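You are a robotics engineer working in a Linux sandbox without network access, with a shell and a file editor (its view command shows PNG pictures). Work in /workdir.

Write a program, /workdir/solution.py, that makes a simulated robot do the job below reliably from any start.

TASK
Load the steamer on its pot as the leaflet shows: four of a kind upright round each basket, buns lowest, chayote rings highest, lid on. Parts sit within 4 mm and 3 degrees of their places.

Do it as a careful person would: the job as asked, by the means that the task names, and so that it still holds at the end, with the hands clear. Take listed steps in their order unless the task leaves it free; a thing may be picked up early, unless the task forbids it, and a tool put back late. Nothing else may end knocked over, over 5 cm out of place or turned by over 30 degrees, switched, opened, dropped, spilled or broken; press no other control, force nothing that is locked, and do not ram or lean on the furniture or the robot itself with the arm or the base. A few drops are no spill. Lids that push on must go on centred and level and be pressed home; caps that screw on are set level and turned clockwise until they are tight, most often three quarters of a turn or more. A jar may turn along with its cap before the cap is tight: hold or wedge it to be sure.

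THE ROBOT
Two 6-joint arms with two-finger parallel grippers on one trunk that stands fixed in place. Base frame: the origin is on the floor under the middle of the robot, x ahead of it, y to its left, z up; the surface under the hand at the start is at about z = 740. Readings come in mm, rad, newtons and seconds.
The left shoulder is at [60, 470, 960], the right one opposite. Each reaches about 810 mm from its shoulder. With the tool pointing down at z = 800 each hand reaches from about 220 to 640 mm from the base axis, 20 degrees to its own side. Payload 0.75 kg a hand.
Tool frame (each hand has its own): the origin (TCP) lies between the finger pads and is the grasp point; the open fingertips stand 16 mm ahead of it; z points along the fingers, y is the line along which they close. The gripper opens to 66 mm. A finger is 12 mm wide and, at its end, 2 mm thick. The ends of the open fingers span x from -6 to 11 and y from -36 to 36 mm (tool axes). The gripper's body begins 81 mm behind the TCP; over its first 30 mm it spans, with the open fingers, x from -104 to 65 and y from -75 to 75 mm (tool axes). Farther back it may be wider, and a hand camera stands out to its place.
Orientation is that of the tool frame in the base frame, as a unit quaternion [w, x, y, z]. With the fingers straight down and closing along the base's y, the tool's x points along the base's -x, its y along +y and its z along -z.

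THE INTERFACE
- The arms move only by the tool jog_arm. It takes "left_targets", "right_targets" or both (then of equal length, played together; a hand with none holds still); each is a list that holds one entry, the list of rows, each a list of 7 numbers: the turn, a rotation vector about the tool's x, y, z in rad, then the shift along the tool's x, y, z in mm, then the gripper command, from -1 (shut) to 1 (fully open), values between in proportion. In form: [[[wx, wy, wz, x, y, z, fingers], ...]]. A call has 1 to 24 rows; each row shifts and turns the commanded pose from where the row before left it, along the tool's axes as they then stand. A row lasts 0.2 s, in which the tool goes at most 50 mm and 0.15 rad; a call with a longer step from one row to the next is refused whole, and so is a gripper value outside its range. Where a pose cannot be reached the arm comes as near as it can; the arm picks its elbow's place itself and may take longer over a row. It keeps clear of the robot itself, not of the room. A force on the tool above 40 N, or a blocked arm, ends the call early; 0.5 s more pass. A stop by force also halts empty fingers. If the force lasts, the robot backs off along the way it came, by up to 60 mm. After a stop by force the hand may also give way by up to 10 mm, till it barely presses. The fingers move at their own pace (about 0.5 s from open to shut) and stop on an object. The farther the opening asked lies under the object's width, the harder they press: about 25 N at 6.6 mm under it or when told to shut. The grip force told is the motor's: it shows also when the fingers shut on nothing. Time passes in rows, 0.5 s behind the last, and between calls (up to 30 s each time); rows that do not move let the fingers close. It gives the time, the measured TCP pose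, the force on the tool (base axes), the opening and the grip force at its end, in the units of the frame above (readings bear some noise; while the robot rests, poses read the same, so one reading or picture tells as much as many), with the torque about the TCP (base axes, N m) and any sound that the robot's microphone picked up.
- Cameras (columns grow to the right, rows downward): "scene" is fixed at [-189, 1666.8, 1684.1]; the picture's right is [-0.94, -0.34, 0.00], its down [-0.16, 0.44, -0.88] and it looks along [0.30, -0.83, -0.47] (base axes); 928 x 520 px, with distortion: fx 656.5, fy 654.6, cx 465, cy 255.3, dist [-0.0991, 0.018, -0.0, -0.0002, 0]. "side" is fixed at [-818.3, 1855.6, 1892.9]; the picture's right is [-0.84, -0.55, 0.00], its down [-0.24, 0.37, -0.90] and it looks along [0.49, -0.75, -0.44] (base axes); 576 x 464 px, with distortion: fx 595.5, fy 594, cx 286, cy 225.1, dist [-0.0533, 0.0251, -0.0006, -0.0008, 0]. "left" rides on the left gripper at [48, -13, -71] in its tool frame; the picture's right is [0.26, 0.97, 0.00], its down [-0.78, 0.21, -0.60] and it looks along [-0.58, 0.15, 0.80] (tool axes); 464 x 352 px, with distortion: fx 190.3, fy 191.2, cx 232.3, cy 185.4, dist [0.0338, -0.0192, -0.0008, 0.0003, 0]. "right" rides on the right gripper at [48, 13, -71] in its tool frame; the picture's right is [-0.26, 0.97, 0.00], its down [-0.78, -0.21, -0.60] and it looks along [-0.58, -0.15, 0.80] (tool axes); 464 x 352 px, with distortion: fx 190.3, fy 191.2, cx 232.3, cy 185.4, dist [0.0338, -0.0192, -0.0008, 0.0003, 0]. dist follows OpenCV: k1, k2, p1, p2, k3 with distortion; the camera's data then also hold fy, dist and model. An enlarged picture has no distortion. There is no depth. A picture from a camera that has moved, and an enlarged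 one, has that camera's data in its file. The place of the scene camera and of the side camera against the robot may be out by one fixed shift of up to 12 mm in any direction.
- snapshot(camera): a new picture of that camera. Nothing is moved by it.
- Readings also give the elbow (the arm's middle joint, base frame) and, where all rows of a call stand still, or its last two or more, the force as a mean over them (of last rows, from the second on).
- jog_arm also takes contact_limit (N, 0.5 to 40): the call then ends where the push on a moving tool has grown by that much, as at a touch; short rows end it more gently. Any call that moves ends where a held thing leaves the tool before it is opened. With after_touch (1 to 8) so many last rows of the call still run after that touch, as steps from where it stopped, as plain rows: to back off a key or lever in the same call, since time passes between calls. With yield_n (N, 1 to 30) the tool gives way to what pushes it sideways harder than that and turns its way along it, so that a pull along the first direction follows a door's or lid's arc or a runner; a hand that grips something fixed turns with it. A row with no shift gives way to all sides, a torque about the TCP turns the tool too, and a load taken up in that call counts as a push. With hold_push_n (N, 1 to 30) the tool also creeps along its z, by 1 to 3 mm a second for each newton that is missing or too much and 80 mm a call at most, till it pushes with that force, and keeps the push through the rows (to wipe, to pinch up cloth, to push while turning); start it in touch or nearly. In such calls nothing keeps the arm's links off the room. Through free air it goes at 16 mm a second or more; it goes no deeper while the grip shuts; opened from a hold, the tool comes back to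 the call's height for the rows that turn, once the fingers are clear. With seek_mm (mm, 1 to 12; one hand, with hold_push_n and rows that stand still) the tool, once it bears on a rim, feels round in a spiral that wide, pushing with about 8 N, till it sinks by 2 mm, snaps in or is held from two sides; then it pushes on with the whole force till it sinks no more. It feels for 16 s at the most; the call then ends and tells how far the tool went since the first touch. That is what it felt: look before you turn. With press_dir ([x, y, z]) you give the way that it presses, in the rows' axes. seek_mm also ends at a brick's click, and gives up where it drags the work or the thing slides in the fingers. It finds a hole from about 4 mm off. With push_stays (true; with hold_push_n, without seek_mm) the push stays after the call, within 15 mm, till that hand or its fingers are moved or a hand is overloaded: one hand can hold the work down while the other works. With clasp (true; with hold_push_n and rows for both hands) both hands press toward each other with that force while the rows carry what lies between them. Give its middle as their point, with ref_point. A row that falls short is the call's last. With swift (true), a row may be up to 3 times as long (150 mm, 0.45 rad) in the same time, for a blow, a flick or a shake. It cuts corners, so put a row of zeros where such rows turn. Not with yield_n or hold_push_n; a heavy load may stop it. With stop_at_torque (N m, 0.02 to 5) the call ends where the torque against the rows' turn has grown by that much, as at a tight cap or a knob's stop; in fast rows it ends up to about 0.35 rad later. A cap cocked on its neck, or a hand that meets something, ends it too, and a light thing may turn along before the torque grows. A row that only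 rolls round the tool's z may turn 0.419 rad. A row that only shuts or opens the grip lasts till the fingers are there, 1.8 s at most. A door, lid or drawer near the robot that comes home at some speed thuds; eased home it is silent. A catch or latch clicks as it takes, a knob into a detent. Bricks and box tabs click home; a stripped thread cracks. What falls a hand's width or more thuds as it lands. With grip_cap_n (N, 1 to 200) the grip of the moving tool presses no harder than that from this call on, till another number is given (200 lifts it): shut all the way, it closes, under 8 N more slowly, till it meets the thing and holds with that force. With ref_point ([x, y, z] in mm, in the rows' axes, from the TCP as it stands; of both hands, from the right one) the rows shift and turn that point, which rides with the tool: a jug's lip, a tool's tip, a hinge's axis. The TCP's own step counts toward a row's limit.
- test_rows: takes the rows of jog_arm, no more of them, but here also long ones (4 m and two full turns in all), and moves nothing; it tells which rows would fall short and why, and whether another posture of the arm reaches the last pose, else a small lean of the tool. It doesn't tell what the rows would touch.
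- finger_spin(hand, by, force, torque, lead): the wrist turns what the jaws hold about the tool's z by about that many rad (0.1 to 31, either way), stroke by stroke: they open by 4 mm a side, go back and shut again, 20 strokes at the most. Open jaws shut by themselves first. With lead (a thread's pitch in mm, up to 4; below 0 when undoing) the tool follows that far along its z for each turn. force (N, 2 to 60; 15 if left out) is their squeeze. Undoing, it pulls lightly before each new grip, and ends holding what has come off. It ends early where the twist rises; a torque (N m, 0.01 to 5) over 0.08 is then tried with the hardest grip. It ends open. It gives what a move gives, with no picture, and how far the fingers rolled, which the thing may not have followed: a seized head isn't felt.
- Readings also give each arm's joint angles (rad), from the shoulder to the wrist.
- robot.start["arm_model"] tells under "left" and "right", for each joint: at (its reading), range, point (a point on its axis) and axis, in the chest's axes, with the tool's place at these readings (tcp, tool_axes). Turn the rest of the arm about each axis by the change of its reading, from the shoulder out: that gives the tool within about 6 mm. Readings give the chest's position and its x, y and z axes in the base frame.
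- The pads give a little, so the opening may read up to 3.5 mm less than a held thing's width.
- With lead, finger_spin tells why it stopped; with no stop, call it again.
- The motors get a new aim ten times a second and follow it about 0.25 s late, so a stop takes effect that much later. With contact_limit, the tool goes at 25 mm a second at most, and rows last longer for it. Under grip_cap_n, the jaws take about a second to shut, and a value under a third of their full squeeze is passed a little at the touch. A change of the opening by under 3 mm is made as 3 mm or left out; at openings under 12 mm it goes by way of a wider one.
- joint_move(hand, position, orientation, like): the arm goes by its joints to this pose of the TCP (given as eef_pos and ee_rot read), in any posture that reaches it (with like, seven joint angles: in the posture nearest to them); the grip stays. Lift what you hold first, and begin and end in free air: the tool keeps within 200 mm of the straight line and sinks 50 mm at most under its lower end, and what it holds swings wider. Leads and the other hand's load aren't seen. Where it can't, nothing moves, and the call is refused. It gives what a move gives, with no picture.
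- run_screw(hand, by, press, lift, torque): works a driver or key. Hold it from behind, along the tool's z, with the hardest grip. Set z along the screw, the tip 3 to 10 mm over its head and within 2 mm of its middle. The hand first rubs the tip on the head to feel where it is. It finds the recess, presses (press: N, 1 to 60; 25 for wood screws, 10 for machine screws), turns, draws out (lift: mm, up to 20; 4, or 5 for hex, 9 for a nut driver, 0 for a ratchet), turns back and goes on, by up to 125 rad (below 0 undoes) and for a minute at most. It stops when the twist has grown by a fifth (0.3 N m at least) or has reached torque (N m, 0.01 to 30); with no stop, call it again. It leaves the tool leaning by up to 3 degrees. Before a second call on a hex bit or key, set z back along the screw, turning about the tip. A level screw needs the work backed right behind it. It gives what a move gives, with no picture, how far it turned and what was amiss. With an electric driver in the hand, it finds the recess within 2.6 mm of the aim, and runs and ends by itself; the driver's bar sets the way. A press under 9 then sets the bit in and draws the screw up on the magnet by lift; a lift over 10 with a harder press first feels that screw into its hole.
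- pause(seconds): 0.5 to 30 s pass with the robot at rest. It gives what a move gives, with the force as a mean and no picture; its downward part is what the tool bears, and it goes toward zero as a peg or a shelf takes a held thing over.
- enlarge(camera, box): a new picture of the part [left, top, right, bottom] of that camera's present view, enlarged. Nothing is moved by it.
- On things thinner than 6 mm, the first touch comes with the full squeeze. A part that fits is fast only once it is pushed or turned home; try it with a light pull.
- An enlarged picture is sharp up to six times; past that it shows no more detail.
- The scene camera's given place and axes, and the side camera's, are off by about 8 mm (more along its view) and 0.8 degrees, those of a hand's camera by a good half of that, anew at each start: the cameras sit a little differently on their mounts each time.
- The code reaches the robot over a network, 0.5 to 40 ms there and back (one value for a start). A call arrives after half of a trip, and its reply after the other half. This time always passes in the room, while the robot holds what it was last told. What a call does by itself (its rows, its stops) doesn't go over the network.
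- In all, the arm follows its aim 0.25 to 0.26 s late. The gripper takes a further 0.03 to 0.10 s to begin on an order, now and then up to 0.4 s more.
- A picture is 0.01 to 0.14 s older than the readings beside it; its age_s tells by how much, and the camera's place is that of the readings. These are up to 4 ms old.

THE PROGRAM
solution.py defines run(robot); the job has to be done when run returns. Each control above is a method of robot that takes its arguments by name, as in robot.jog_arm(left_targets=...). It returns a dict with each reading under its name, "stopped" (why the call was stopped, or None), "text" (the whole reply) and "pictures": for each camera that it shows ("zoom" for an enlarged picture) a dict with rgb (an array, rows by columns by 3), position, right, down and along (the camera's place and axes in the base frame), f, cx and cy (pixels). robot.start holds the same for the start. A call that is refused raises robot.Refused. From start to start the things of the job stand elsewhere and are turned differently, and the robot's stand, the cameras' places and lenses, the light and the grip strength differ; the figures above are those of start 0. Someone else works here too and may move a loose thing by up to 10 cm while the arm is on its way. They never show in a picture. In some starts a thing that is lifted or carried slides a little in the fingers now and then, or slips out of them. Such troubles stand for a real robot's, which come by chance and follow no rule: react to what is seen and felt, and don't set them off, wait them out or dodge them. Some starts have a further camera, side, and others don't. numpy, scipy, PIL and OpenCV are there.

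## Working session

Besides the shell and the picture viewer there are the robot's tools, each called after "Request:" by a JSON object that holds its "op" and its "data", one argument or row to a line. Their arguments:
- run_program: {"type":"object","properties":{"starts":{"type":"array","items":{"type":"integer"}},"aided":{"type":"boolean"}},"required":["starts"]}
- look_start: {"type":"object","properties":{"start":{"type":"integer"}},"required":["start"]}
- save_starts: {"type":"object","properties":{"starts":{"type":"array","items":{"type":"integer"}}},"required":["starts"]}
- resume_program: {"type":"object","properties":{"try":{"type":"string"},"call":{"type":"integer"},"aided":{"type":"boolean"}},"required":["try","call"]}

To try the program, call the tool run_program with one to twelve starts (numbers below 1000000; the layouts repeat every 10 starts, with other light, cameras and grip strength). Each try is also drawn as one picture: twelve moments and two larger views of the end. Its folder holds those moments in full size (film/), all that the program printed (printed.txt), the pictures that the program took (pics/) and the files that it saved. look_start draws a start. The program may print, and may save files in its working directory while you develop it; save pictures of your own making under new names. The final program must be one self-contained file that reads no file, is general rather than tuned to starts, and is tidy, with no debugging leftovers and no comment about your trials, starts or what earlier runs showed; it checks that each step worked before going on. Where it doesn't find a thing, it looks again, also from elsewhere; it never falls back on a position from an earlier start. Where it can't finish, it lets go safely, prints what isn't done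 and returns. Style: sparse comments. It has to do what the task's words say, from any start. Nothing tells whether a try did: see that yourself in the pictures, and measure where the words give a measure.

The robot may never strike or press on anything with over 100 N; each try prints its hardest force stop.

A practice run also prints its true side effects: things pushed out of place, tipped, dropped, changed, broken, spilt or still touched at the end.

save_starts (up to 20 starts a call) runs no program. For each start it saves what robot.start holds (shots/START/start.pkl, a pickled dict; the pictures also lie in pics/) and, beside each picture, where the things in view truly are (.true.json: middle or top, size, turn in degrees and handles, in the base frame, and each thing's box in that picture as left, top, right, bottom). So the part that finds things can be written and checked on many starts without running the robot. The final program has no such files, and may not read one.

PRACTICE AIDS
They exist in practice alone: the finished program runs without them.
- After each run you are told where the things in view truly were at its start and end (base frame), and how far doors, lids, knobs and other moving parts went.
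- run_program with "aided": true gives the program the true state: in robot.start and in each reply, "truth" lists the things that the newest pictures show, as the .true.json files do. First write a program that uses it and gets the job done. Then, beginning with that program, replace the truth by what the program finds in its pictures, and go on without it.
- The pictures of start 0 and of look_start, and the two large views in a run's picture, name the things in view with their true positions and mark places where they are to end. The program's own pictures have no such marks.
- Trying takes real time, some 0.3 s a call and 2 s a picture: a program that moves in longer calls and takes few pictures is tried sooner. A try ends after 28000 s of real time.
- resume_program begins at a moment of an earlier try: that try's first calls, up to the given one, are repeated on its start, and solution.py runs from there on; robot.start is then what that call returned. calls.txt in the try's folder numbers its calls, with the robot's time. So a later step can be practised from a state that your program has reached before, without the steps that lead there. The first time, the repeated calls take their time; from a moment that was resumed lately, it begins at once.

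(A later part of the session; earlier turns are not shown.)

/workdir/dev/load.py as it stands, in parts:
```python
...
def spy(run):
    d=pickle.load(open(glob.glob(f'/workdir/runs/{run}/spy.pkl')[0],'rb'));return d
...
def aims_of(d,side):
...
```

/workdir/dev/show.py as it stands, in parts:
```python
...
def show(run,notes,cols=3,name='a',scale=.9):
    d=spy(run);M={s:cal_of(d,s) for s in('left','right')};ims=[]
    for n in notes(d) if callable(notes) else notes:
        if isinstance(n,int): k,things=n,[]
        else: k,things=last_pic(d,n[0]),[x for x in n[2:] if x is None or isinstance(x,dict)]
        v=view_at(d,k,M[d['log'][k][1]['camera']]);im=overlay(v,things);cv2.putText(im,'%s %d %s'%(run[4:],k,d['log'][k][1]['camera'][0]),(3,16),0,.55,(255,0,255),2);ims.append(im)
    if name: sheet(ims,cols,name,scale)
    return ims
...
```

Request:
{"op": "run_program", "data": {
  "starts": [0,1,2,3,4,5,6,7,8,9],
  "aided": true
}}

```text
start 0: the program ran to its end; ended at 1557 s after 856 calls; force stops 0; side effects: none; picture: runs/017_start0/film.png
truly, at the start (base frame, mm): small steamer pot middle [466.0, 77.0, 775.0], turned -11.0 degrees; small bamboo basket middle [334.0, 336.0, 778.0], turned -91.0 degrees; white bun middle [497.0, -170.0, 765.0], turned -8.0 degrees; white bun middle [281.0, -222.0, 765.0], turned 173.0 degrees; white bun middle [612.0, -219.0, 755.0], turned 43.0 degrees; white bun middle [439.0, -378.0, 765.0], turned 111.0 degrees; small bamboo basket middle [500.0, 333.0, 778.0], turned -66.0 degrees; yellow pork dumpling middle [570.0, -282.0, 766.0], turned 102.0 degrees; yellow pork dumpling middle [488.0, -292.0, 766.0], turned 87.0 degrees; yellow pork dumpling middle [351.0, -378.0, 766.0],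 turned 96.0 degrees; yellow pork dumpling middle [536.0, -364.0, 766.0], turned -62.0 degrees; small bamboo basket middle [336.0, 502.0, 778.0], turned -41.0 degrees; stuffed chayote ring middle [464.0, -73.0, 763.0], turned 30.0 degrees; stuffed chayote ring middle [284.0, -98.0, 763.0], turned -69.0 degrees; stuffed chayote ring middle [343.0, -181.0, 763.0], turned -39.0 degrees; stuffed chayote ring middle [278.0, -407.0, 758.0], turned 35.0 degrees
truly, at the end (base frame, mm): small steamer pot middle [466.0, 77.0, 775.0], turned -11.0 degrees; small bamboo basket middle [467.0, 77.0, 830.0], turned 169.0 degrees; white bun middle [436.0, 57.0, 829.0], turned 22.0 degrees; white bun middle [488.0, 47.0, 829.0], turned -170.0 degrees; white bun middle [445.0, 108.0, 829.0], turned 156.0 degrees; white bun middle [497.0, 98.0, 829.0], turned 153.0 degrees; small bamboo basket middle [467.0, 77.0, 878.0], turned 170.0 degrees; yellow pork dumpling middle [497.0, 97.0, 878.0], turned -51.0 degrees; yellow pork dumpling middle [446.0, 106.0, 878.0], turned -38.0 degrees; yellow pork dumpling middle [489.0, 46.0, 878.0], turned 154.0 degrees; yellow pork dumpling middle [436.0, 57.0, 878.0], turned -34.0 degrees; small bamboo basket middle [466.0, 78.0, 926.0], turned 170.0 degrees; stuffed chayote ring middle [436.0, 56.0, 923.0], turned -22.0 degrees; stuffed chayote ring middle [498.0, 96.0, 923.0], turned 68.0 degrees; stuffed chayote ring middle [487.0, 49.0, 923.0], turned -45.0 degrees; stuffed chayote ring middle [445.0, 108.0, 923.0], turned -103.0 degrees
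T 345 a dumpling is not where it was
T 356 a dumpling is not where it was
T 629 the left arm was out of reach
T 757 the lid was not seen over the steamer
T 783 the lid was not seen over the steamer
T 810 the lid was not seen over the steamer
The steamer is loaded.

start 1: the program ran to its end; ended at 1602 s after 924 calls; force stops 0; side effects: none; picture: runs/017_start1/film.png
truly, at the start (base frame, mm): small steamer pot middle [481.0, 23.0, 775.0], turned -91.0 degrees; small bamboo basket middle [341.0, 272.0, 778.0], turned -95.0 degrees; white bun middle [286.0, -293.0, 765.0], turned 163.0 degrees; white bun middle [329.0, -111.0, 765.0], turned -103.0 degrees; white bun middle [367.0, -305.0, 765.0], turned -165.0 degrees; white bun middle [374.0, -429.0, 765.0], turned 20.0 degrees; small bamboo basket middle [506.0, 259.0, 778.0], turned -70.0 degrees; yellow pork dumpling middle [580.0, -348.0, 766.0], turned 34.0 degrees; yellow pork dumpling middle [447.0, -401.0, 766.0], turned 78.0 degrees; yellow pork dumpling middle [566.0, -262.0, 766.0], turned -92.0 degrees; yellow pork dumpling middle [512.0, -226.0, 766.0], turned -78.0 degrees; small bamboo basket middle [354.0, 438.0, 778.0], turned -45.0 degrees; stuffed chayote ring middle [417.0, -163.0, 763.0], turned -110.0 degrees; stuffed chayote ring middle [342.0, -367.0, 763.0], turned 104.0 degrees; stuffed chayote ring middle [260.0, -379.0, 759.0], turned 135.0 degrees; stuffed chayote ring middle [558.0, -148.0, 763.0], turned 55.0 degrees
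truly, at the end (base frame, mm): small steamer pot middle [481.0, 23.0, 775.0], turned -91.0 degrees; small bamboo basket middle [481.0, 24.0, 830.0], turned -91.0 degrees; white bun middle [454.0, -2.0, 829.0], turned -112.0 degrees; white bun middle [505.0, -4.0, 829.0], turned -37.0 degrees; white bun middle [507.0, 48.0, 829.0], turned -158.0 degrees; white bun middle [454.0, 50.0, 829.0], turned -39.0 degrees; small bamboo basket middle [480.0, 22.0, 878.0], turned 89.0 degrees; yellow pork dumpling middle [455.0, 49.0, 878.0], turned -1.0 degrees; yellow pork dumpling middle [454.0, -3.0, 878.0], turned 164.0 degrees; yellow pork dumpling middle [506.0, 49.0, 878.0], turned 83.0 degrees; yellow pork dumpling middle [506.0, -4.0, 878.0], turned -62.0 degrees; small bamboo basket middle [480.0, 22.0, 926.0], turned -91.0 degrees; stuffed chayote ring middle [454.0, 51.0, 923.0], turned -150.0 degrees; stuffed chayote ring middle [507.0, 48.0, 923.0], turned -71.0 degrees; stuffed chayote ring middle [454.0, -3.0, 923.0], turned -85.0 degrees; stuffed chayote ring middle [507.0, -4.0, 923.0], turned -3.0 degrees
T 124 a bun did not get down into the basket
T 304 the right arm was out of reach
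T 316 the right arm was out of reach
T 329 the right arm was out of reach
T 342 the right arm was out of reach
T 355 the right arm was out of reach
T 368 the right arm was out of reach
T 418 a bun has been moved
T 830 the right arm was stopped in row 6 (right hand): the held thing left the tool; the command
A chayote has slipped out of the right hand.
T 841 a chayote has been moved
The steamer is loaded.

start 2: the program ran to its end; ended at 1002 s after 582 calls; force stops 0; side effects: none; picture: runs/017_start2/film.png
truly, at the start (base frame, mm): small steamer pot middle [508.0, 93.0, 775.0], turned -107.0 degrees; small bamboo basket middle [380.0, 347.0, 778.0], turned -93.0 degrees; white bun middle [430.0, -93.0, 765.0], turned -92.0 degrees; white bun middle [331.0, -317.0, 765.0], turned 137.0 degrees; white bun middle [627.0, -210.0, 765.0], turned 148.0 degrees; white bun middle [365.0, -392.0, 759.0], turned -112.0 degrees; small bamboo basket middle [546.0, 339.0, 778.0], turned -68.0 degrees; yellow pork dumpling middle [335.0, -255.0, 766.0], turned 37.0 degrees; yellow pork dumpling middle [457.0, -365.0, 766.0], turned 83.0 degrees; yellow pork dumpling middle [431.0, -218.0, 766.0], turned 102.0 degrees; yellow pork dumpling middle [541.0, -198.0, 766.0], turned 34.0 degrees; small bamboo basket middle [347.0, 514.0, 778.0], turned 86.0 degrees; stuffed chayote ring middle [652.0, -288.0, 758.0], turned -57.0 degrees; stuffed chayote ring middle [324.0, -189.0, 763.0], turned 45.0 degrees; stuffed chayote ring middle [551.0, -336.0, 763.0], turned 97.0 degrees; stuffed chayote ring middle [483.0, -91.0, 763.0], turned 79.0 degrees
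truly, at the end (base frame, mm): small steamer pot middle [508.0, 93.0, 775.0], turned -107.0 degrees; small bamboo basket middle [509.0, 94.0, 830.0], turned -107.0 degrees; white bun middle [541.0, 111.0, 829.0], turned -32.0 degrees; white bun middle [526.0, 61.0, 829.0], turned 132.0 degrees; white bun middle [477.0, 75.0, 829.0], turned -137.0 degrees; small bamboo basket middle [509.0, 94.0, 878.0], turned 74.0 degrees; yellow pork dumpling middle [526.0, 62.0, 878.0], turned 66.0 degrees; yellow pork dumpling middle [490.0, 126.0, 878.0], turned 27.0 degrees; yellow pork dumpling middle [476.0, 77.0, 878.0], turned 164.0 degrees; yellow pork dumpling middle [541.0, 112.0, 878.0], turned -140.0 degrees; small bamboo basket middle [509.0, 92.0, 926.0], turned 73.0 degrees; stuffed chayote ring middle [652.0, -288.0, 758.0], turned -57.0 degrees; stuffed chayote ring middle [324.0, -189.0, 763.0], turned 45.0 degrees; stuffed chayote ring middle [551.0, -336.0, 763.0], turned 97.0 degrees; stuffed chayote ring middle [483.0, -91.0, 763.0], turned 79.0 degrees; woven steamer lid middle [554.0, 505.0, 774.0], turned -93.0 degrees
T 292 the basket does not sit right
T 300 a basket is not where it was
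T 548 the left arm finds no free way
T 552 the left arm finds no free way
T 556 the left arm finds no free way
T 560 the left arm finds no free way
T 564 the left arm finds no free way
T 569 the left arm finds no free way
T 573 the left arm finds no free way
T 577 the left arm finds no free way
T 581 the left arm finds no free way
Stopped because the left arm finds no free way. Not done: set four chayotes round it; put on the lid.

start 3: the program ran to its end; ended at 399 s after 193 calls; force stops 0; side effects: none; picture: runs/017_start3/film.png
truly, at the start (base frame, mm): small steamer pot middle [554.0, 121.0, 775.0], turned -88.0 degrees; small bamboo basket middle [441.0, 363.0, 778.0], turned -93.0 degrees; white bun middle [430.0, -171.0, 765.0], turned 2.0 degrees; white bun middle [494.0, -362.0, 755.0], turned 121.0 degrees; white bun middle [381.0, -310.0, 765.0], turned -86.0 degrees; white bun middle [437.0, -60.0, 765.0], turned 100.0 degrees; small bamboo basket middle [607.0, 355.0, 778.0], turned -68.0 degrees; yellow pork dumpling middle [334.0, -154.0, 755.0], turned -93.0 degrees; yellow pork dumpling middle [675.0, -93.0, 766.0], turned 75.0 degrees; yellow pork dumpling middle [574.0, -257.0, 766.0], turned 137.0 degrees; yellow pork dumpling middle [397.0, -1.0, 756.0], turned -97.0 degrees; small bamboo basket middle [438.0, 597.0, 778.0], turned 177.0 degrees; stuffed chayote ring middle [511.0, -282.0, 763.0], turned -133.0 degrees; stuffed chayote ring middle [528.0, -182.0, 763.0], turned -102.0 degrees; stuffed chayote ring middle [686.0, -199.0, 763.0], turned 76.0 degrees; stuffed chayote ring middle [644.0, -301.0, 763.0], turned 155.0 degrees
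truly, at the end (base frame, mm): small steamer pot middle [554.0, 121.0, 775.0], turned -88.0 degrees; small bamboo basket middle [554.0, 121.0, 830.0], turned 90.0 degrees; white bun middle [430.0, -171.0, 765.0], turned 2.0 degrees; white bun middle [494.0, -362.0, 755.0], turned 121.0 degrees; white bun middle [381.0, -310.0, 765.0], turned -86.0 degrees; white bun middle [437.0, -60.0, 765.0], turned 100.0 degrees; small bamboo basket middle [607.0, 355.0, 778.0], turned -68.0 degrees; yellow pork dumpling middle [334.0, -154.0, 755.0], turned -93.0 degrees; yellow pork dumpling middle [675.0, -93.0, 766.0], turned 75.0 degrees; yellow pork dumpling middle [574.0, -257.0, 766.0], turned 137.0 degrees; yellow pork dumpling middle [397.0, -1.0, 756.0], turned -97.0 degrees; small bamboo basket middle [438.0, 597.0, 778.0], turned 177.0 degrees; stuffed chayote ring middle [511.0, -282.0, 763.0], turned -133.0 degrees; stuffed chayote ring middle [528.0, -182.0, 763.0], turned -102.0 degrees; stuffed chayote ring middle [686.0, -199.0, 763.0], turned 76.0 degrees; stuffed chayote ring middle [644.0, -301.0, 763.0], turned 155.0 degrees
T 75 a basket is not where it was
T 78 a basket has been moved
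T 115 a bun is not where it was
T 125 a bun is not where it was
T 134 a bun is not where it was
T 144 a bun is not where it was
T 154 a bun is not where it was
T 163 a bun is not where it was
T 172 a bun is not where it was
T 182 a bun is not where it was
T 191 a bun is not where it was
Stopped because a bun is not where it was. Not done: set four buns round it; put on the basket for the dumplings; set four dumplings round it; put on the basket for the chayotes; set four chayotes round it; put on the lid.

start 4: the program ran to its end; ended at 269 s after 156 calls; force stops 0; side effects: none; picture: runs/017_start4/film.png
truly, at the start (base frame, mm): small steamer pot middle [481.0, 135.0, 775.0], turned 76.0 degrees; small bamboo basket middle [351.0, 384.0, 778.0], turned -92.0 degrees; white bun middle [292.0, -116.0, 765.0], turned 166.0 degrees; white bun middle [281.0, -46.0, 765.0], turned -158.0 degrees; white bun middle [323.0, -175.0, 765.0], turned 37.0 degrees; white bun middle [630.0, -95.0, 753.0], turned 115.0 degrees; small bamboo basket middle [517.0, 379.0, 778.0], turned -67.0 degrees; yellow pork dumpling middle [447.0, -21.0, 766.0], turned 92.0 degrees; yellow pork dumpling middle [284.0, -252.0, 766.0], turned 152.0 degrees; yellow pork dumpling middle [497.0, -375.0, 755.0], turned -174.0 degrees; yellow pork dumpling middle [523.0, -165.0, 766.0], turned 77.0 degrees; small bamboo basket middle [356.0, 550.0, 778.0], turned -42.0 degrees; stuffed chayote ring middle [420.0, -105.0, 763.0], turned 104.0 degrees; stuffed chayote ring middle [355.0, -291.0, 763.0], turned -93.0 degrees; stuffed chayote ring middle [610.0, -216.0, 753.0], turned 74.0 degrees; stuffed chayote ring middle [425.0, -176.0, 763.0], turned 172.0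 degrees
truly, at the end (base frame, mm): small steamer pot middle [481.0, 135.0, 775.0], turned 76.0 degrees; small bamboo basket middle [481.0, 136.0, 830.0], turned -104.0 degrees; white bun middle [292.0, -116.0, 765.0], turned 166.0 degrees; white bun middle [281.0, -46.0, 765.0], turned -158.0 degrees; white bun middle [498.0, 100.0, 829.0], turned 44.0 degrees; white bun middle [630.0, -95.0, 753.0], turned 115.0 degrees; small bamboo basket middle [517.0, 379.0, 778.0], turned -67.0 degrees; yellow pork dumpling middle [447.0, -21.0, 766.0], turned 92.0 degrees; yellow pork dumpling middle [284.0, -252.0, 766.0], turned 152.0 degrees; yellow pork dumpling middle [497.0, -375.0, 755.0], turned -174.0 degrees; yellow pork dumpling middle [523.0, -165.0, 766.0], turned 77.0 degrees; small bamboo basket middle [356.0, 550.0, 778.0], turned -42.0 degrees; stuffed chayote ring middle [420.0, -105.0, 763.0], turned 104.0 degrees; stuffed chayote ring middle [355.0, -291.0, 763.0], turned -93.0 degrees; stuffed chayote ring middle [610.0, -216.0, 753.0], turned 74.0 degrees; stuffed chayote ring middle [425.0, -176.0, 763.0], turned 172.0 degrees
T 129 a bun is not where it was
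T 133 a bun is not where it was
T 137 a bun is not where it was
T 139 a bun is not where it was
T 143 a bun is not where it was
T 147 a bun is not where it was
T 149 a bun is not where it was
T 151 a bun is not where it was
T 153 a bun is not where it was
Stopped because a bun is not where it was. Not done: set four buns round it; put on the basket for the dumplings; set four dumplings round it; put on the basket for the chayotes; set four chayotes round it; put on the lid.

start 5: the program ran to its end; ended at 2009 s after 1164 calls; force stops 2, the hardest at 50 N; side effects: none; picture: runs/017_start5/film.png
truly, at the start (base frame, mm): small steamer pot middle [493.0, 39.0, 775.0], turned -173.0 degrees; small bamboo basket middle [398.0, 280.0, 778.0], turned -91.0 degrees; white bun middle [507.0, -159.0, 765.0], turned -1.0 degrees; white bun middle [326.0, -461.0, 755.0], turned -33.0 degrees; white bun middle [623.0, -200.0, 765.0], turned 142.0 degrees; white bun middle [457.0, -429.0, 765.0], turned -151.0 degrees; small bamboo basket middle [564.0, 276.0, 778.0], turned -66.0 degrees; yellow pork dumpling middle [345.0, -343.0, 766.0], turned -171.0 degrees; yellow pork dumpling middle [466.0, -371.0, 766.0], turned 128.0 degrees; yellow pork dumpling middle [332.0, -76.0, 755.0], turned -9.0 degrees; yellow pork dumpling middle [324.0, -280.0, 766.0], turned -169.0 degrees; small bamboo basket middle [402.0, 446.0, 778.0], turned -41.0 degrees; stuffed chayote ring middle [675.0, -264.0, 757.0], turned 91.0 degrees; stuffed chayote ring middle [345.0, -163.0, 763.0], turned 108.0 degrees; stuffed chayote ring middle [617.0, -424.0, 763.0], turned 95.0 degrees; stuffed chayote ring middle [585.0, -307.0, 763.0], turned -19.0 degrees
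truly, at the end (base frame, mm): small steamer pot middle [493.0, 39.0, 775.0], turned -173.0 degrees; small bamboo basket middle [492.0, 40.0, 830.0], turned -172.0 degrees; white bun middle [471.0, 10.0, 829.0], turned 132.0 degrees; white bun middle [463.0, 62.0, 829.0], turned -117.0 degrees; white bun middle [514.0, 70.0, 829.0], turned -174.0 degrees; white bun middle [521.0, 18.0, 829.0], turned 58.0 degrees; small bamboo basket middle [490.0, 42.0, 878.0], turned 8.0 degrees; yellow pork dumpling middle [468.0, 14.0, 878.0], turned -40.0 degrees; yellow pork dumpling middle [463.0, 63.0, 878.0], turned 75.0 degrees; yellow pork dumpling middle [519.0, 19.0, 878.0], turned -106.0 degrees; yellow pork dumpling middle [512.0, 71.0, 878.0], turned 86.0 degrees; small bamboo basket middle [489.0, 44.0, 926.0], turned 8.0 degrees; stuffed chayote ring middle [512.0, 73.0, 923.0], turned 133.0 degrees; stuffed chayote ring middle [461.0, 68.0, 923.0], turned -22.0 degrees; stuffed chayote ring middle [466.0, 16.0, 923.0], turned -114.0 degrees; stuffed chayote ring middle [519.0, 22.0, 923.0], turned -172.0 degrees
T 276 the right arm was stopped in row 2 (right hand): the force on the tool passed its limit at
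T 697 the left arm was stopped in row 2 (left hand): the force on the tool passed its limit at 4
T 710 the steamer is not where it was
T 724 the steamer has been moved
T 767 the steamer is not where it was
T 862 the left arm was out of reach
T 892 the left arm was out of reach
T 918 the left arm was out of reach
T 946 the right arm was out of reach
T 1019 the left arm was out of reach
The steamer is loaded.

start 6: the program ran to its end; ended at 1020 s after 608 calls; force stops 0; side effects: none; picture: runs/017_start6/film.png
truly, at the start (base frame, mm): small steamer pot middle [542.0, -19.0, 775.0], turned -90.0 degrees; small bamboo basket middle [387.0, 203.0, 778.0], turned -88.0 degrees; white bun middle [650.0, -438.0, 765.0], turned 86.0 degrees; white bun middle [370.0, -254.0, 765.0], turned 1.0 degrees; white bun middle [488.0, -381.0, 765.0], turned -137.0 degrees; white bun middle [543.0, -474.0, 765.0], turned 61.0 degrees; small bamboo basket middle [553.0, 208.0, 778.0], turned -63.0 degrees; yellow pork dumpling middle [332.0, -142.0, 755.0], turned 6.0 degrees; yellow pork dumpling middle [551.0, -390.0, 766.0], turned -19.0 degrees; yellow pork dumpling middle [434.0, -219.0, 766.0], turned 30.0 degrees; yellow pork dumpling middle [615.0, -529.0, 755.0], turned -5.0 degrees; small bamboo basket middle [352.0, 378.0, 778.0], turned 88.0 degrees; stuffed chayote ring middle [627.0, -356.0, 763.0], turned 58.0 degrees; stuffed chayote ring middle [337.0, -469.0, 763.0], turned 26.0 degrees; stuffed chayote ring middle [520.0, -181.0, 763.0], turned 75.0 degrees; stuffed chayote ring middle [629.0, -214.0, 763.0], turned -159.0 degrees
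truly, at the end (base frame, mm): small steamer pot middle [508.0, -40.0, 775.0], turned -94.0 degrees; small bamboo basket middle [507.0, -40.0, 830.0], turned 89.0 degrees; white bun middle [481.0, -66.0, 829.0], turned -68.0 degrees; white bun middle [535.0, -13.0, 829.0], turned -127.0 degrees; white bun middle [482.0, -13.0, 829.0], turned 77.0 degrees; white bun middle [534.0, -66.0, 829.0], turned -99.0 degrees; small bamboo basket middle [508.0, -40.0, 878.0], turned -90.0 degrees; yellow pork dumpling middle [483.0, -64.0, 878.0], turned -121.0 degrees; yellow pork dumpling middle [483.0, -13.0, 878.0], turned -152.0 degrees; yellow pork dumpling middle [534.0, -14.0, 878.0], turned 98.0 degrees; yellow pork dumpling middle [535.0, -64.0, 878.0], turned 49.0 degrees; small bamboo basket middle [508.0, -38.0, 926.0], turned -91.0 degrees; stuffed chayote ring middle [533.0, -66.0, 923.0], turned 116.0 degrees; stuffed chayote ring middle [481.0, -12.0, 923.0], turned -53.0 degrees; stuffed chayote ring middle [481.0, -64.0, 923.0], turned -26.0 degrees; stuffed chayote ring middle [534.0, -12.0, 923.0], turned -106.0 degrees
T 97 a basket is not where it was
T 175 a bun is not where it was
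T 182 a bun has been moved
T 344 the right arm was stopped in row 13 (right hand): the held thing left the tool; the comman
A dumpling has slipped out of the right hand.
T 358 a dumpling has been moved
The steamer is loaded.

start 7: the program ran to its end; ended at 549 s after 275 calls; force stops 0; side effects: none; picture: runs/017_start7/film.png
truly, at the start (base frame, mm): small steamer pot middle [389.0, 103.0, 775.0], turned -6.0 degrees; small bamboo basket middle [351.0, 358.0, 778.0], turned -94.0 degrees; white bun middle [313.0, -24.0, 765.0], turned -179.0 degrees; white bun middle [586.0, -45.0, 765.0], turned -167.0 degrees; white bun middle [375.0, -388.0, 753.0], turned -63.0 degrees; white bun middle [254.0, -181.0, 755.0], turned -139.0 degrees; small bamboo basket middle [516.0, 346.0, 778.0], turned -69.0 degrees; yellow pork dumpling middle [367.0, -173.0, 766.0], turned 28.0 degrees; yellow pork dumpling middle [420.0, -81.0, 766.0], turned 126.0 degrees; yellow pork dumpling middle [633.0, -152.0, 755.0], turned 85.0 degrees; yellow pork dumpling middle [432.0, -326.0, 766.0], turned -92.0 degrees; small bamboo basket middle [363.0, 523.0, 778.0], turned -44.0 degrees; stuffed chayote ring middle [299.0, -108.0, 763.0], turned 33.0 degrees; stuffed chayote ring middle [234.0, -344.0, 757.0], turned -94.0 degrees; stuffed chayote ring middle [462.0, -216.0, 763.0], turned -20.0 degrees; stuffed chayote ring middle [571.0, -328.0, 763.0], turned -31.0 degrees
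truly, at the end (base frame, mm): small steamer pot middle [389.0, 104.0, 775.0], turned -6.0 degrees; small bamboo basket middle [389.0, 104.0, 830.0], turned -13.0 degrees; white bun middle [367.0, 132.0, 829.0], turned -39.0 degrees; white bun middle [586.0, -45.0, 765.0], turned -167.0 degrees; white bun middle [375.0, -388.0, 753.0], turned -63.0 degrees; white bun middle [254.0, -181.0, 755.0], turned -139.0 degrees; small bamboo basket middle [516.0, 346.0, 778.0], turned -69.0 degrees; yellow pork dumpling middle [367.0, -173.0, 766.0], turned 28.0 degrees; yellow pork dumpling middle [420.0, -81.0, 766.0], turned 126.0 degrees; yellow pork dumpling middle [633.0, -152.0, 755.0], turned 85.0 degrees; yellow pork dumpling middle [432.0, -326.0, 766.0], turned -92.0 degrees; small bamboo basket middle [363.0, 523.0, 778.0], turned -44.0 degrees; stuffed chayote ring middle [299.0, -108.0, 763.0], turned 33.0 degrees; stuffed chayote ring middle [234.0, -344.0, 757.0], turned -94.0 degrees; stuffed chayote ring middle [462.0, -216.0, 763.0], turned -20.0 degrees; stuffed chayote ring middle [571.0, -328.0, 763.0], turned -31.0 degrees
T 163 the left arm was out of reach
T 176 the left arm was out of reach
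T 189 the left arm was out of reach
T 202 the left arm was out of reach
T 215 the left arm was out of reach
T 228 the left arm was out of reach
T 241 the left arm was out of reach
T 256 the left arm was out of reach
T 271 the left arm was out of reach
Stopped because the left arm was out of reach. Not done: set four buns round it; put on the basket for the dumplings; set four dumplings round it; put on the basket for the chayotes; set four chayotes round it; put on the lid.

start 8: the program ran to its end; ended at 1550 s after 900 calls; force stops 0; side effects: none; picture: runs/017_start8/film.png
truly, at the start (base frame, mm): small steamer pot middle [474.0, 22.0, 775.0], turned -3.0 degrees; small bamboo basket middle [397.0, 238.0, 778.0], turned -96.0 degrees; white bun middle [494.0, -510.0, 755.0], turned 111.0 degrees; white bun middle [405.0, -328.0, 765.0], turned 174.0 degrees; white bun middle [339.0, -359.0, 765.0], turned -155.0 degrees; white bun middle [482.0, -395.0, 765.0], turned -47.0 degrees; small bamboo basket middle [562.0, 219.0, 778.0], turned -71.0 degrees; yellow pork dumpling middle [627.0, -246.0, 766.0], turned -131.0 degrees; yellow pork dumpling middle [562.0, -346.0, 766.0], turned -10.0 degrees; yellow pork dumpling middle [546.0, -529.0, 755.0], turned 176.0 degrees; yellow pork dumpling middle [305.0, -226.0, 756.0], turned -75.0 degrees; small bamboo basket middle [415.0, 403.0, 778.0], turned -46.0 degrees; stuffed chayote ring middle [614.0, -178.0, 763.0], turned -172.0 degrees; stuffed chayote ring middle [518.0, -232.0, 763.0], turned -179.0 degrees; stuffed chayote ring middle [308.0, -419.0, 759.0], turned -160.0 degrees; stuffed chayote ring middle [323.0, -503.0, 759.0], turned -162.0 degrees
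truly, at the end (base frame, mm): small steamer pot middle [474.0, 22.0, 775.0], turned -3.0 degrees; small bamboo basket middle [473.0, 23.0, 830.0], turned 178.0 degrees; white bun middle [450.0, 50.0, 829.0], turned 63.0 degrees; white bun middle [498.0, -5.0, 829.0], turned -49.0 degrees; white bun middle [446.0, -1.0, 829.0], turned -68.0 degrees; white bun middle [501.0, 48.0, 829.0], turned -141.0 degrees; small bamboo basket middle [472.0, 25.0, 878.0], turned 178.0 degrees; yellow pork dumpling middle [446.0, 51.0, 878.0], turned -44.0 degrees; yellow pork dumpling middle [498.0, 49.0, 878.0], turned 90.0 degrees; yellow pork dumpling middle [445.0, 2.0, 878.0], turned -74.0 degrees; yellow pork dumpling middle [499.0, -3.0, 878.0], turned 91.0 degrees; small bamboo basket middle [470.0, 27.0, 926.0], turned 178.0 degrees; stuffed chayote ring middle [493.0, 0.0, 923.0], turned 134.0 degrees; stuffed chayote ring middle [443.0, 55.0, 923.0], turned -39.0 degrees; stuffed chayote ring middle [441.0, 3.0, 923.0], turned -80.0 degrees; stuffed chayote ring middle [498.0, 51.0, 923.0], turned -50.0 degrees
T 78 a basket is not where it was
T 85 a basket is not where it was
T 165 a bun is not where it was
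T 603 the steamer is not where it was
T 629 the steamer is not where it was
The steamer is loaded.

start 9: the program ran to its end; ended at 2301 s after 1282 calls; force stops 0; side effects: none; picture: runs/017_start9/film.png
truly, at the start (base frame, mm): small steamer pot middle [481.0, -34.0, 775.0], turned 9.0 degrees; small bamboo basket middle [381.0, 214.0, 778.0], turned -93.0 degrees; white bun middle [292.0, -443.0, 759.0], turned 94.0 degrees; white bun middle [505.0, -493.0, 765.0], turned 9.0 degrees; white bun middle [402.0, -239.0, 765.0], turned 96.0 degrees; white bun middle [402.0, -483.0, 765.0], turned 174.0 degrees; small bamboo basket middle [547.0, 206.0, 778.0], turned -68.0 degrees; yellow pork dumpling middle [638.0, -251.0, 766.0], turned -70.0 degrees; yellow pork dumpling middle [668.0, -442.0, 755.0], turned -88.0 degrees; yellow pork dumpling middle [341.0, -503.0, 756.0], turned 160.0 degrees; yellow pork dumpling middle [489.0, -411.0, 766.0], turned -168.0 degrees; small bamboo basket middle [356.0, 455.0, 775.0], turned 3.0 degrees; stuffed chayote ring middle [652.0, -312.0, 759.0], turned 108.0 degrees; stuffed chayote ring middle [553.0, -261.0, 763.0], turned -93.0 degrees; stuffed chayote ring middle [419.0, -342.0, 763.0], turned -103.0 degrees; stuffed chayote ring middle [589.0, -495.0, 763.0], turned -177.0 degrees
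truly, at the end (base frame, mm): small steamer pot middle [481.0, -34.0, 775.0], turned 9.0 degrees; small bamboo basket middle [480.0, -34.0, 830.0], turned -172.0 degrees; white bun middle [503.0, -4.0, 829.0], turned -9.0 degrees; white bun middle [459.0, -65.0, 829.0], turned 59.0 degrees; white bun middle [451.0, -12.0, 829.0], turned -107.0 degrees; small bamboo basket middle [479.0, -32.0, 878.0], turned 9.0 degrees; yellow pork dumpling middle [502.0, -3.0, 878.0], turned -19.0 degrees; yellow pork dumpling middle [458.0, -63.0, 878.0], turned -110.0 degrees; yellow pork dumpling middle [510.0, -55.0, 878.0], turned 74.0 degrees; yellow pork dumpling middle [451.0, -13.0, 878.0], turned 124.0 degrees; small bamboo basket middle [479.0, -32.0, 926.0], turned -170.0 degrees; stuffed chayote ring middle [510.0, -53.0, 923.0], turned 142.0 degrees; stuffed chayote ring middle [452.0, -10.0, 923.0], turned 49.0 degrees; stuffed chayote ring middle [456.0, -64.0, 923.0], turned -52.0 degrees; stuffed chayote ring middle [502.0, -2.0, 923.0], turned -46.0 degrees; woven steamer lid middle [479.0, -31.0, 970.0], turned -81.0 degrees
T 78 a basket is not where it was
T 382 a chayote was taken for something else
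T 443 a chayote was taken for something else
T 534 a chayote was taken for something else
T 561 a chayote was taken for something else
T 600 a chayote was taken for something else
T 615 a chayote was taken for something else
T 717 a chayote was taken for something else
T 722 a chayote was taken for something else
T 750 a chayote was taken for something else
T 822 a chayote was taken for something else
T 900 a chayote was taken for something else
T 915 a chayote was taken for something else
T 983 a chayote was taken for something else
The steamer is loaded.
```

```bash
cd /workdir && cat dev/show.py | head -60; cat > /tmp/w1.py <<'E'
exec(open('/workdir/dev/show.py').read().split("if __name__")[0])
import re
for run in sorted(glob.glob('/workdir/runs/017_*')):
    run=run.split('/')[-1];d=spy(run)
    for n in d['notes']:
        if n[1]=='T' and 'out of reach' in n[3]:
            name,k,r=d['log'][n[0]-1];side='left' if 'left_targets' in k else 'right'
            A=[a for a in aims_of(d,side) if a[0]==n[0]-1][0]
            prev=[m for m in d['notes'] if m[0]<=n[0] and m[1]!='T'][-1]
            print(run,n[0],side,prev[0],prev[1],'aim',A[1][-1],'q',A[2],len(A[1]),{a:b for a,b in r.items() if a not in('truth','pictures') and not a.startswith(('left','right','chest'))})
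E
python3 /tmp/w1.py | cut -c1-420
```

```text
exec(open('/workdir/dev/load.py').read())
def T(x): return Thing(**x) if isinstance(x,dict) and 'kind' in x else x
def fmt(x):
    x=T(x)
    if isinstance(x,Thing): return '%s%s y%.1f t%.1f'%(x.kind[:3],x.at.round(1),np.degrees(x.yaw),np.degrees(x.tilt))
    if isinstance(x,(list,tuple)): return '['+', '.join(fmt(i) for i in x)+']'
    if isinstance(x,dict): return 'grip'+str(x['p'].round())+str(x['R'][:,2].round(2))
    if isinstance(x,float): return '%.2f'%x
    return str(x)
def last_pic(d,n): return max(i for i in range(n) if d['log'][i][0] in('snapshot','enlarge'))
def overlay(v,things):
    im=v.rgb.clip(0,255).astype(np.uint8).copy()
    for t,col in zip(things,[(255,0,0),(0,255,0),(0,0,255),(255,255,0)]):
        t=T(t)
        if not isinstance(t,Thing): continue
        if t.kind in FOODS:
            P=np.concatenate([circle(t.at+z*t.axes[:,2],r,40,t.axes[:,2]) for r,z in FOODS[t.kind].profile]);cv2.polylines(im,[cv2.convexHull(v.project(P).round().astype(np.int32))],True,col,1);dots(im,v.project(t.at+14*t.axes[:,2]),col,2)
        else: dots(im,v.project(circle(t.at,72,120,t.axes[:,2])),col,1)
    return im
def show(run,notes,cols=3,name='a',scale=.9):
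    d=spy(run);M={s:cal_of(d,s) for s in('left','right')};ims=[]
    for n in notes(d) if callable(notes) else notes:
        if isinstance(n,int): k,things=n,[]
        else: k,things=last_pic(d,n[0]),[x for x in n[2:] if x is None or isinstance(x,dict)]
        v=view_at(d,k,M[d['log'][k][1]['camera']]);im=overlay(v,things);cv2.putText(im,'%s %d %s'%(run[4:],k,d['log'][k][1]['camera'][0]),(3,16),0,.55,(255,0,255),2);ims.append(im)
    if name: sheet(ims,cols,name,scale)
    return ims
def notes(run,a=0,b=1e9,skip=('cal','world')):
    for n in spy(run)['notes']:
        if a<=n[0]<=b and n[1] not in skip: print(n[0],*[fmt(x) for x in n[1:]])
if __name__=='__main__' and len(sys.argv)>1: notes(sys.argv[1],*[int(x) for x in sys.argv[2:4]])
017_start0 629 left 628 direct aim [-1.08  0.14  2.29 -0.48  0.42 -0.59] q [-1.05  0.1   2.36 -0.67  0.28  0.96] 18 {'stopped': None, 't': 1117.2}
017_start1 304 right 303 hover aim [ 1.29  1.05  0.9  -0.41  1.49 -0.77] q [ 1.3   0.99  0.94 -0.4   1.52 -0.79] 7 {'stopped': None, 't': 532.1}
017_start1 316 right 315 hover aim [ 1.31  0.7   1.65 -0.77  0.66 -1.39] q [ 1.3   0.62  1.67 -0.7   0.72 -1.49] 7 {'stopped': None, 't': 557.0}
017_start1 329 right 328 hover aim [ 1.33  0.86  1.29 -0.57  1.11 -1.06] q [ 1.33  0.8   1.32 -0.55  1.16 -1.1 ] 7 {'stopped': None, 't': 584.3}
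017_start1 342 right 341 hover aim [ 1.32  0.95  1.11 -0.49  1.3  -0.92] q [ 1.31  0.89  1.12 -0.47  1.36 -0.96] 7 {'stopped': None, 't': 610.9}
017_start1 355 right 354 hover aim [ 1.3   1.02  0.97 -0.43  1.43 -0.82] q [ 1.3   0.96  0.99 -0.42  1.49 -0.86] 7 {'stopped': None, 't': 636.8}
017_start1 368 right 367 hover aim [ 1.32  0.72  1.61 -0.74  0.72 -1.34] q [ 1.31  0.64  1.62 -0.69  0.78 -1.42] 7 {'stopped': None, 't': 664.0}
017_start5 862 left 861 hand aim [-1.19  0.63  1.75  1.03  0.34  1.67] q [-1.19  0.58  1.77  0.94  0.37  1.77] 8 {'stopped': None, 't': 1470.1, 'stops so far': '2, the hardest at 50 N'}
017_start5 892 left 891 hand aim [-1.18  0.63  1.76  1.03  0.34  1.67] q [-1.19  0.58  1.76  0.91  0.38  1.8 ] 8 {'stopped': None, 't': 1521.2, 'stops so far': '2, the hardest at 50 N'}
017_start5 918 left 917 hand aim [-1.19  0.64  1.74  1.03  0.34  1.67] q [-1.18  0.59  1.76  0.91  0.37  1.79] 8 {'stopped': None, 't': 1568.5, 'stops so far': '2, the hardest at 50 N'}
017_start5 946 right 945 hand aim [ 1.29  1.05  0.89 -0.61  1.4  -1.01] q [ 1.28  1.02  0.9  -0.6   1.42 -1.02] 7 {'stopped': None, 't': 1621.3, 'stops so far': '2, the hardest at 50 N'}
017_start5 1019 left 1018 hand aim [-1.19  0.64  1.76  1.03  0.34  1.66] q [-1.19  0.59  1.76  0.93  0.38  1.78] 8 {'stopped': None, 't': 1751.6, 'stops so far': '2, the hardest at 50 N'}
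017_start7 163 left 162 hover aim [-1.34  1.09  0.81  0.26  0.7   2.73] q [-1.34  1.04  0.82  0.24  0.77  2.76] 7 {'stopped': None, 't': 290.2}
017_start7 176 left 175 hover aim [-1.34  1.09  0.81  0.26  0.7   2.73] q [-1.34  1.03  0.83  0.25  0.75  2.75] 7 {'stopped': None, 't': 321.6}
017_start7 189 left 188 hover aim [-1.34  1.1   0.8   0.26  0.71  2.73] q [-1.34  1.03  0.83  0.25  0.76  2.75] 7 {'stopped': None, 't': 351.1}
017_start7 202 left 201 hover aim [-1.35  1.09  0.81  0.26  0.71  2.73] q [-1.34  1.04  0.82  0.24  0.77  2.76] 7 {'stopped': None, 't': 383.7}
017_start7 215 left 214 hover aim [-1.34  1.1   0.79  0.26  0.71  2.73] q [-1.34  1.03  0.83  0.25  0.76  2.75] 7 {'stopped': None, 't': 415.0}
017_start7 228 left 227 hover aim [-1.34  1.09  0.81  0.26  0.71  2.73] q [-1.34  1.04  0.82  0.25  0.78  2.75] 7 {'stopped': None, 't': 446.2}
017_start7 241 left 240 hover aim [-1.24  1.1   0.8  -0.21  0.72 -2.65] q [-1.25  1.09  0.81 -0.21  0.74 -2.66] 7 {'stopped': None, 't': 475.1}
017_start7 256 left 255 hover aim [-1.24  1.1   0.8  -0.21  0.71 -2.65] q [-1.25  1.09  0.83 -0.2   0.73 -2.66] 7 {'stopped': None, 't': 504.6}
017_start7 271 left 270 hover aim [-1.35  1.09  0.81  0.26  0.71  2.73] q [-1.34  1.04  0.82  0.24  0.76  2.76] 7 {'stopped': None, 't': 537.4}
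```

```bash
cd /workdir && ls runs/017_start1 | head; sed -n 300,306p runs/017_start1/calls.txt | cut -c1-400; python3 dev/show.py 017_start1 280 320 | cut -c1-250; cat > /tmp/w2.py <<'E'
exec(open('/workdir/dev/show.py').read().split("if __name__")[0])
run=sys.argv[1];d=spy(run)
for n in map(int,sys.argv[2:]):
    name,k,r=d['log'][n];print(n,name,{a:np.round(b,2) if a[:4] in('left','righ') else b for a,b in r.items() if a not in('truth','pictures') and not a.startswith('chest') and not a.endswith(('torque','ee_rot','gripper_force'))})
E
python3 /tmp/w2.py 017_start1 301 303; python3 /tmp/w2.py 017_start7 162;  python3 /tmp/w2.py 017_start5 861; python3 /tmp/w2.py 017_start0 628
```

```text
calls.txt
film
film.png
pics
printed.txt
solution.py
spy.pkl
300 521.2 s snapshot
301 525.7 s jog_arm
302 530.7 s jog_arm
303 530.7 s enlarge
304 532.1 s jog_arm
305 533.6 s pause
306 534.5 s joint_move
280 examine right bun[ 372.6 -297.   761.4] y0.0 t0.0 bun[ 371.6 -296.   761.4] y-0.3 t7.9
281 aside right bun[ 371.6 -296.   761.4] y0.0 t0.0 [285.28  -0.59 755.  ] 7.59 [0. 0. 0.] 2.50
283 hover right bun[ 371.6 -296.   761.4] y0.0 t0.0 bun[ 373.1 -298.   761.5] y0.0 t1.3
286 down [-0.38 -0.08 -0.66]
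287 shut bun 28.80
292 hand bun[284.2  -1.1 806.9] y50.9 t2.1 bun[284.5  -0.9 806.6] y-0.0 t3.0 [-0.35 -0.03  0.37]
299 examine left bun[284.6  -0.5 755. ] y0.0 t0.0 bun[284.9  -1.5 752.9] y-0.0 t2.7
300 direct right bun[284.9  -1.5 752.9] y0.0 t0.0 3 [2.90, False, -0.52]
303 hover right bun[284.9  -1.5 752.9] y0.0 t0.0 bun[284.6   0.3 752.9] y-0.0 t3.0
304 T 304 the right arm was out of reach
310 examine left bun[284.6   0.3 752.9] y0.0 t0.0 bun[284.9  -1.  753.2] y0.0 t4.7
311 direct right bun[284.9  -1.  753.2] y0.0 t0.0 3 [2.98, False, -0.52]
315 hover right bun[284.9  -1.  753.2] y0.0 t0.0 bun[284.2  -0.4 753.2] y0.0 t1.9
316 T 316 the right arm was out of reach
301 jog_arm {'stopped': None, 't': 530.7, 'left_eef_pos': array([ 360.8,  441.4, 1028.7]), 'left_ft_force': array([ 3.7, -0.4,  1.6]), 'left_gripper_width': np.float64(65.9), 'left_joint angles': array([ 0.06, -0.2 ,  0.  ,  1.89,  0.05,  1.42,  0.11]), 'left_elbow': array([  59.8,  470.1, 1266.1]), 'right_eef_pos': array([271.8,  -5.2, 803.5]), 'right_ft_force': array([-3. , -7.1,  1.6]), 'right_gripper_width': np.float64(41.2), 'right_joint angles': array([ 1.3 ,  0.97,  0.  ,  0.94, -0.4 ,  1.55, -0.8 ]), 'right_elbow': array([ 135.8, -199.1, 1080. ]), "right joints allow a turn about the tool's z of": array([ 3.84, -2.09])}Traceback (most recent call last):
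  File "/tmp/w2.py", line 4, in <module>
    name,k,r=d['log'][n];print(n,name,{a:np.round(b,2) if a[:4] in('left','righ') else b for a,b in r.items() if a not in('truth','pictures') and not a.startswith('chest') and not a.endswith(('torque','ee_rot','gripper_force'))})
                                         ~~~~~~~~^^^^^
    return _wrapfunc(a, 'round', decimals=decimals, out=out)
    return _wrapit(obj, method, *args, **kwds)
    result = getattr(arr, method)(*args, **kwds)
numpy._core._exceptions._UFuncNoLoopError: ufunc 'multiply' did not contain a loop with signature matching types (dtype('<U80'), dtype('float64')) -> None
Traceback (most recent call last):
  File "/tmp/w2.py", line 4, in <module>
    name,k,r=d['log'][n];print(n,name,{a:np.round(b,2) if a[:4] in('left','righ') else b for a,b in r.items() if a not in('truth','pictures') and not a.startswith('chest') and not a.endswith(('torque','ee_rot','gripper_force'))})
                                         ~~~~~~~~^^^^^
numpy._core._exceptions._UFuncNoLoopError: ufunc 'multiply' did not contain a loop with signature matching types (dtype('<U79'), dtype('float64')) -> None
Traceback (most recent call last):
  File "/tmp/w2.py", line 4, in <module>
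    name,k,r=d['log'][n];print(n,name,{a:np.round(b,2) if a[:4] in('left','righ') else b for a,b in r.items() if a not in('truth','pictures') and not a.startswith('chest') and not a.endswith(('torque','ee_rot','gripper_force'))})
                                         ~~~~~~~~^^^^^
numpy._core._exceptions._UFuncNoLoopError: ufunc 'multiply' did not contain a loop with signature matching types (dtype('<U79'), dtype('float64')) -> None
Traceback (most recent call last):
  File "/tmp/w2.py", line 4, in <module>
    name,k,r=d['log'][n];print(n,name,{a:np.round(b,2) if a[:4] in('left','righ') else b for a,b in r.items() if a not in('truth','pictures') and not a.startswith('chest') and not a.endswith(('torque','ee_rot','gripper_force'))})
                                         ~~~~~~~~^^^^^
numpy._core._exceptions._UFuncNoLoopError: ufunc 'multiply' did not contain a loop with signature matching types (dtype('<U82'), dtype('float64')) -> None
```

```bash
cd /workdir && cat > /tmp/w2.py <<'E'
exec(open('/workdir/dev/show.py').read().split("if __name__")[0])
run=sys.argv[1];d=spy(run)
for n in map(int,sys.argv[2:]):
    name,k,r=d['log'][n];print(n,name,{a:b for a,b in r.items() if a not in('truth','pictures') and not a.startswith('chest') and not a.endswith(('torque','ee_rot','gripper_force','z of'))})
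E
python3 /tmp/w2.py 017_start1 303; python3 /tmp/w2.py 017_start7 162;  python3 /tmp/w2.py 017_start5 861 945; python3 /tmp/w2.py 017_start0 628; cat /tmp/v6.py
```

```text
303 jog_arm {'stopped': None, 't': 532.1, 'left_eef_pos': [360.8, 441.4, 1028.7], 'left_ft_force': [4.6, 0.2, 0.8], 'left_gripper_width': 65.9, 'left_joint angles': [0.059, -0.197, 0.0, 1.894, 0.052, 1.424, 0.112], 'left_elbow': [59.8, 470.1, 1266.1], 'right_eef_pos': [273.2, -0.9, 794.3], 'right_ft_force': [-3.0, -11.1, 10.3], 'right_gripper_width': 41.2, 'right_joint angles': [1.297, 0.99, 0.0, 0.941, -0.401, 1.518, -0.794], 'right_elbow': [136.9, -197.1, 1075.0], 'right hand out of reach, approached as far as the arm can': "row 4 (row 4: the arm would meet the robot's body; short by 12.0 mm and 0.0 rad)"}
162 jog_arm {'stopped': None, 't': 290.2, 'left_eef_pos': [244.8, -179.3, 805.2], 'left_ft_force': [0.1, 0.7, 3.2], 'left_gripper_width': 41.4, 'left_joint angles': [1.344, 1.037, 0.0, 0.826, -0.243, 0.773, -2.758], 'left_elbow': [125.1, 189.1, 1062.0], 'left hand out of reach, approached as far as the arm can': "row 2 (row 2: the arm would meet the robot's body; short by 4.0 mm and 0.0 rad)", 'right_eef_pos': [373.3, -446.0, 1032.3], 'right_ft_force': [-0.4, 0.4, -2.2], 'right_gripper_width': 66.1, 'right_joint angles': [0.082, -0.138, 0.0, 1.82, -0.009, 1.468, 0.051], 'right_elbow': [77.9, -469.0, 1265.1]}
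861 jog_arm {'stopped': None, 't': 1470.1, 'left_eef_pos': [312.4, 0.7, 806.6], 'left_ft_force': [-0.7, 0.2, 1.1], 'left_gripper_width': 32.7, 'left_joint angles': [1.187, 0.579, 0.0, 1.77, -0.937, 0.374, -1.77], 'left_elbow': [139.9, 271.1, 1178.0], 'left hand out of reach, approached as far as the arm can': "row 4 (row 4: the arm would meet the robot's body; short by 9.0 mm and 0.0 rad)", 'right_eef_pos': [368.9, -447.7, 1032.3], 'right_ft_force': [4.1, 1.5, 0.6], 'right_gripper_width': 48.3, 'right_joint angles': [0.089, -0.18, 0.0, 1.864, -0.028, 1.424, 0.168], 'right_elbow': [65.0, -469.8, 1265.9], 'stops so far': '2, the hardest at 50 N'}
945 jog_arm {'stopped': None, 't': 1621.3, 'left_eef_pos': [365.4, 450.9, 1031.5], 'left_ft_force': [3.7, -0.2, 1.1], 'left_gripper_width': 66.0, 'left_joint angles': [0.072, -0.197, 0.0, 1.883, -0.014, 1.412, 0.079], 'left_elbow': [59.9, 470.0, 1266.0], 'right_eef_pos': [319.8, 17.1, 798.3], 'right_ft_force': [1.5, 1.1, 0.1], 'right_gripper_width': 32.1, 'right_joint angles': [1.285, 1.023, 0.0, 0.902, -0.604, 1.417, -1.026], 'right_elbow': [141.1, -194.0, 1065.2], 'right hand out of reach, approached as far as the arm can': "row 4 (row 4: the arm would meet the robot's body; short by 7.0 mm and 0.0 rad)", 'stops so far': '2, the hardest at 50 N'}
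628 jog_arm {'stopped': None, 't': 1117.2, 'left_eef_pos': [210.5, 136.0, 842.8], 'left_ft_force': [1.4, -3.8, -1.0], 'left_gripper_width': 42.4, 'left_joint angles': [1.054, 0.099, 0.0, 2.363, 0.665, 0.278, -0.956], 'left_elbow': [103.9, 393.0, 1253.0], 'left hand out of reach, approached as far as the arm can': "row 5 (row 5: the arm would meet the robot's body; short by 27.0 mm and 0.017 rad)", 'right_eef_pos': [378.5, -453.6, 1029.0], 'right_ft_force': [-4.3, -0.4, -1.5], 'right_gripper_width': 41.0, 'right_joint angles': [0.08, -0.117, 0.0, 1.81, -0.047, 1.466, 0.103], 'right_elbow': [83.9, -468.1, 1265.0]}
exec(open('/workdir/dev/show.py').read().split("if __name__")[0])
def trace(run,side,a,b):
    d=spy(run);m=cal_of(d,side)
    for n,A,q,r in aims_of(d,side):
        if a<=n<=b: print(n,len(A),q.round(3),'lead',(1000*(A[-1]-q)).round().astype(int),m.pose(q)[0].round(1),np.round(r[side+'_ft_force']),r['stopped'] and r['stopped'][:30] or '')
if __name__=='__main__':
  np.set_printoptions(precision=3)
  trace(sys.argv[1],sys.argv[2],int(sys.argv[3]),int(sys.argv[4]))
```

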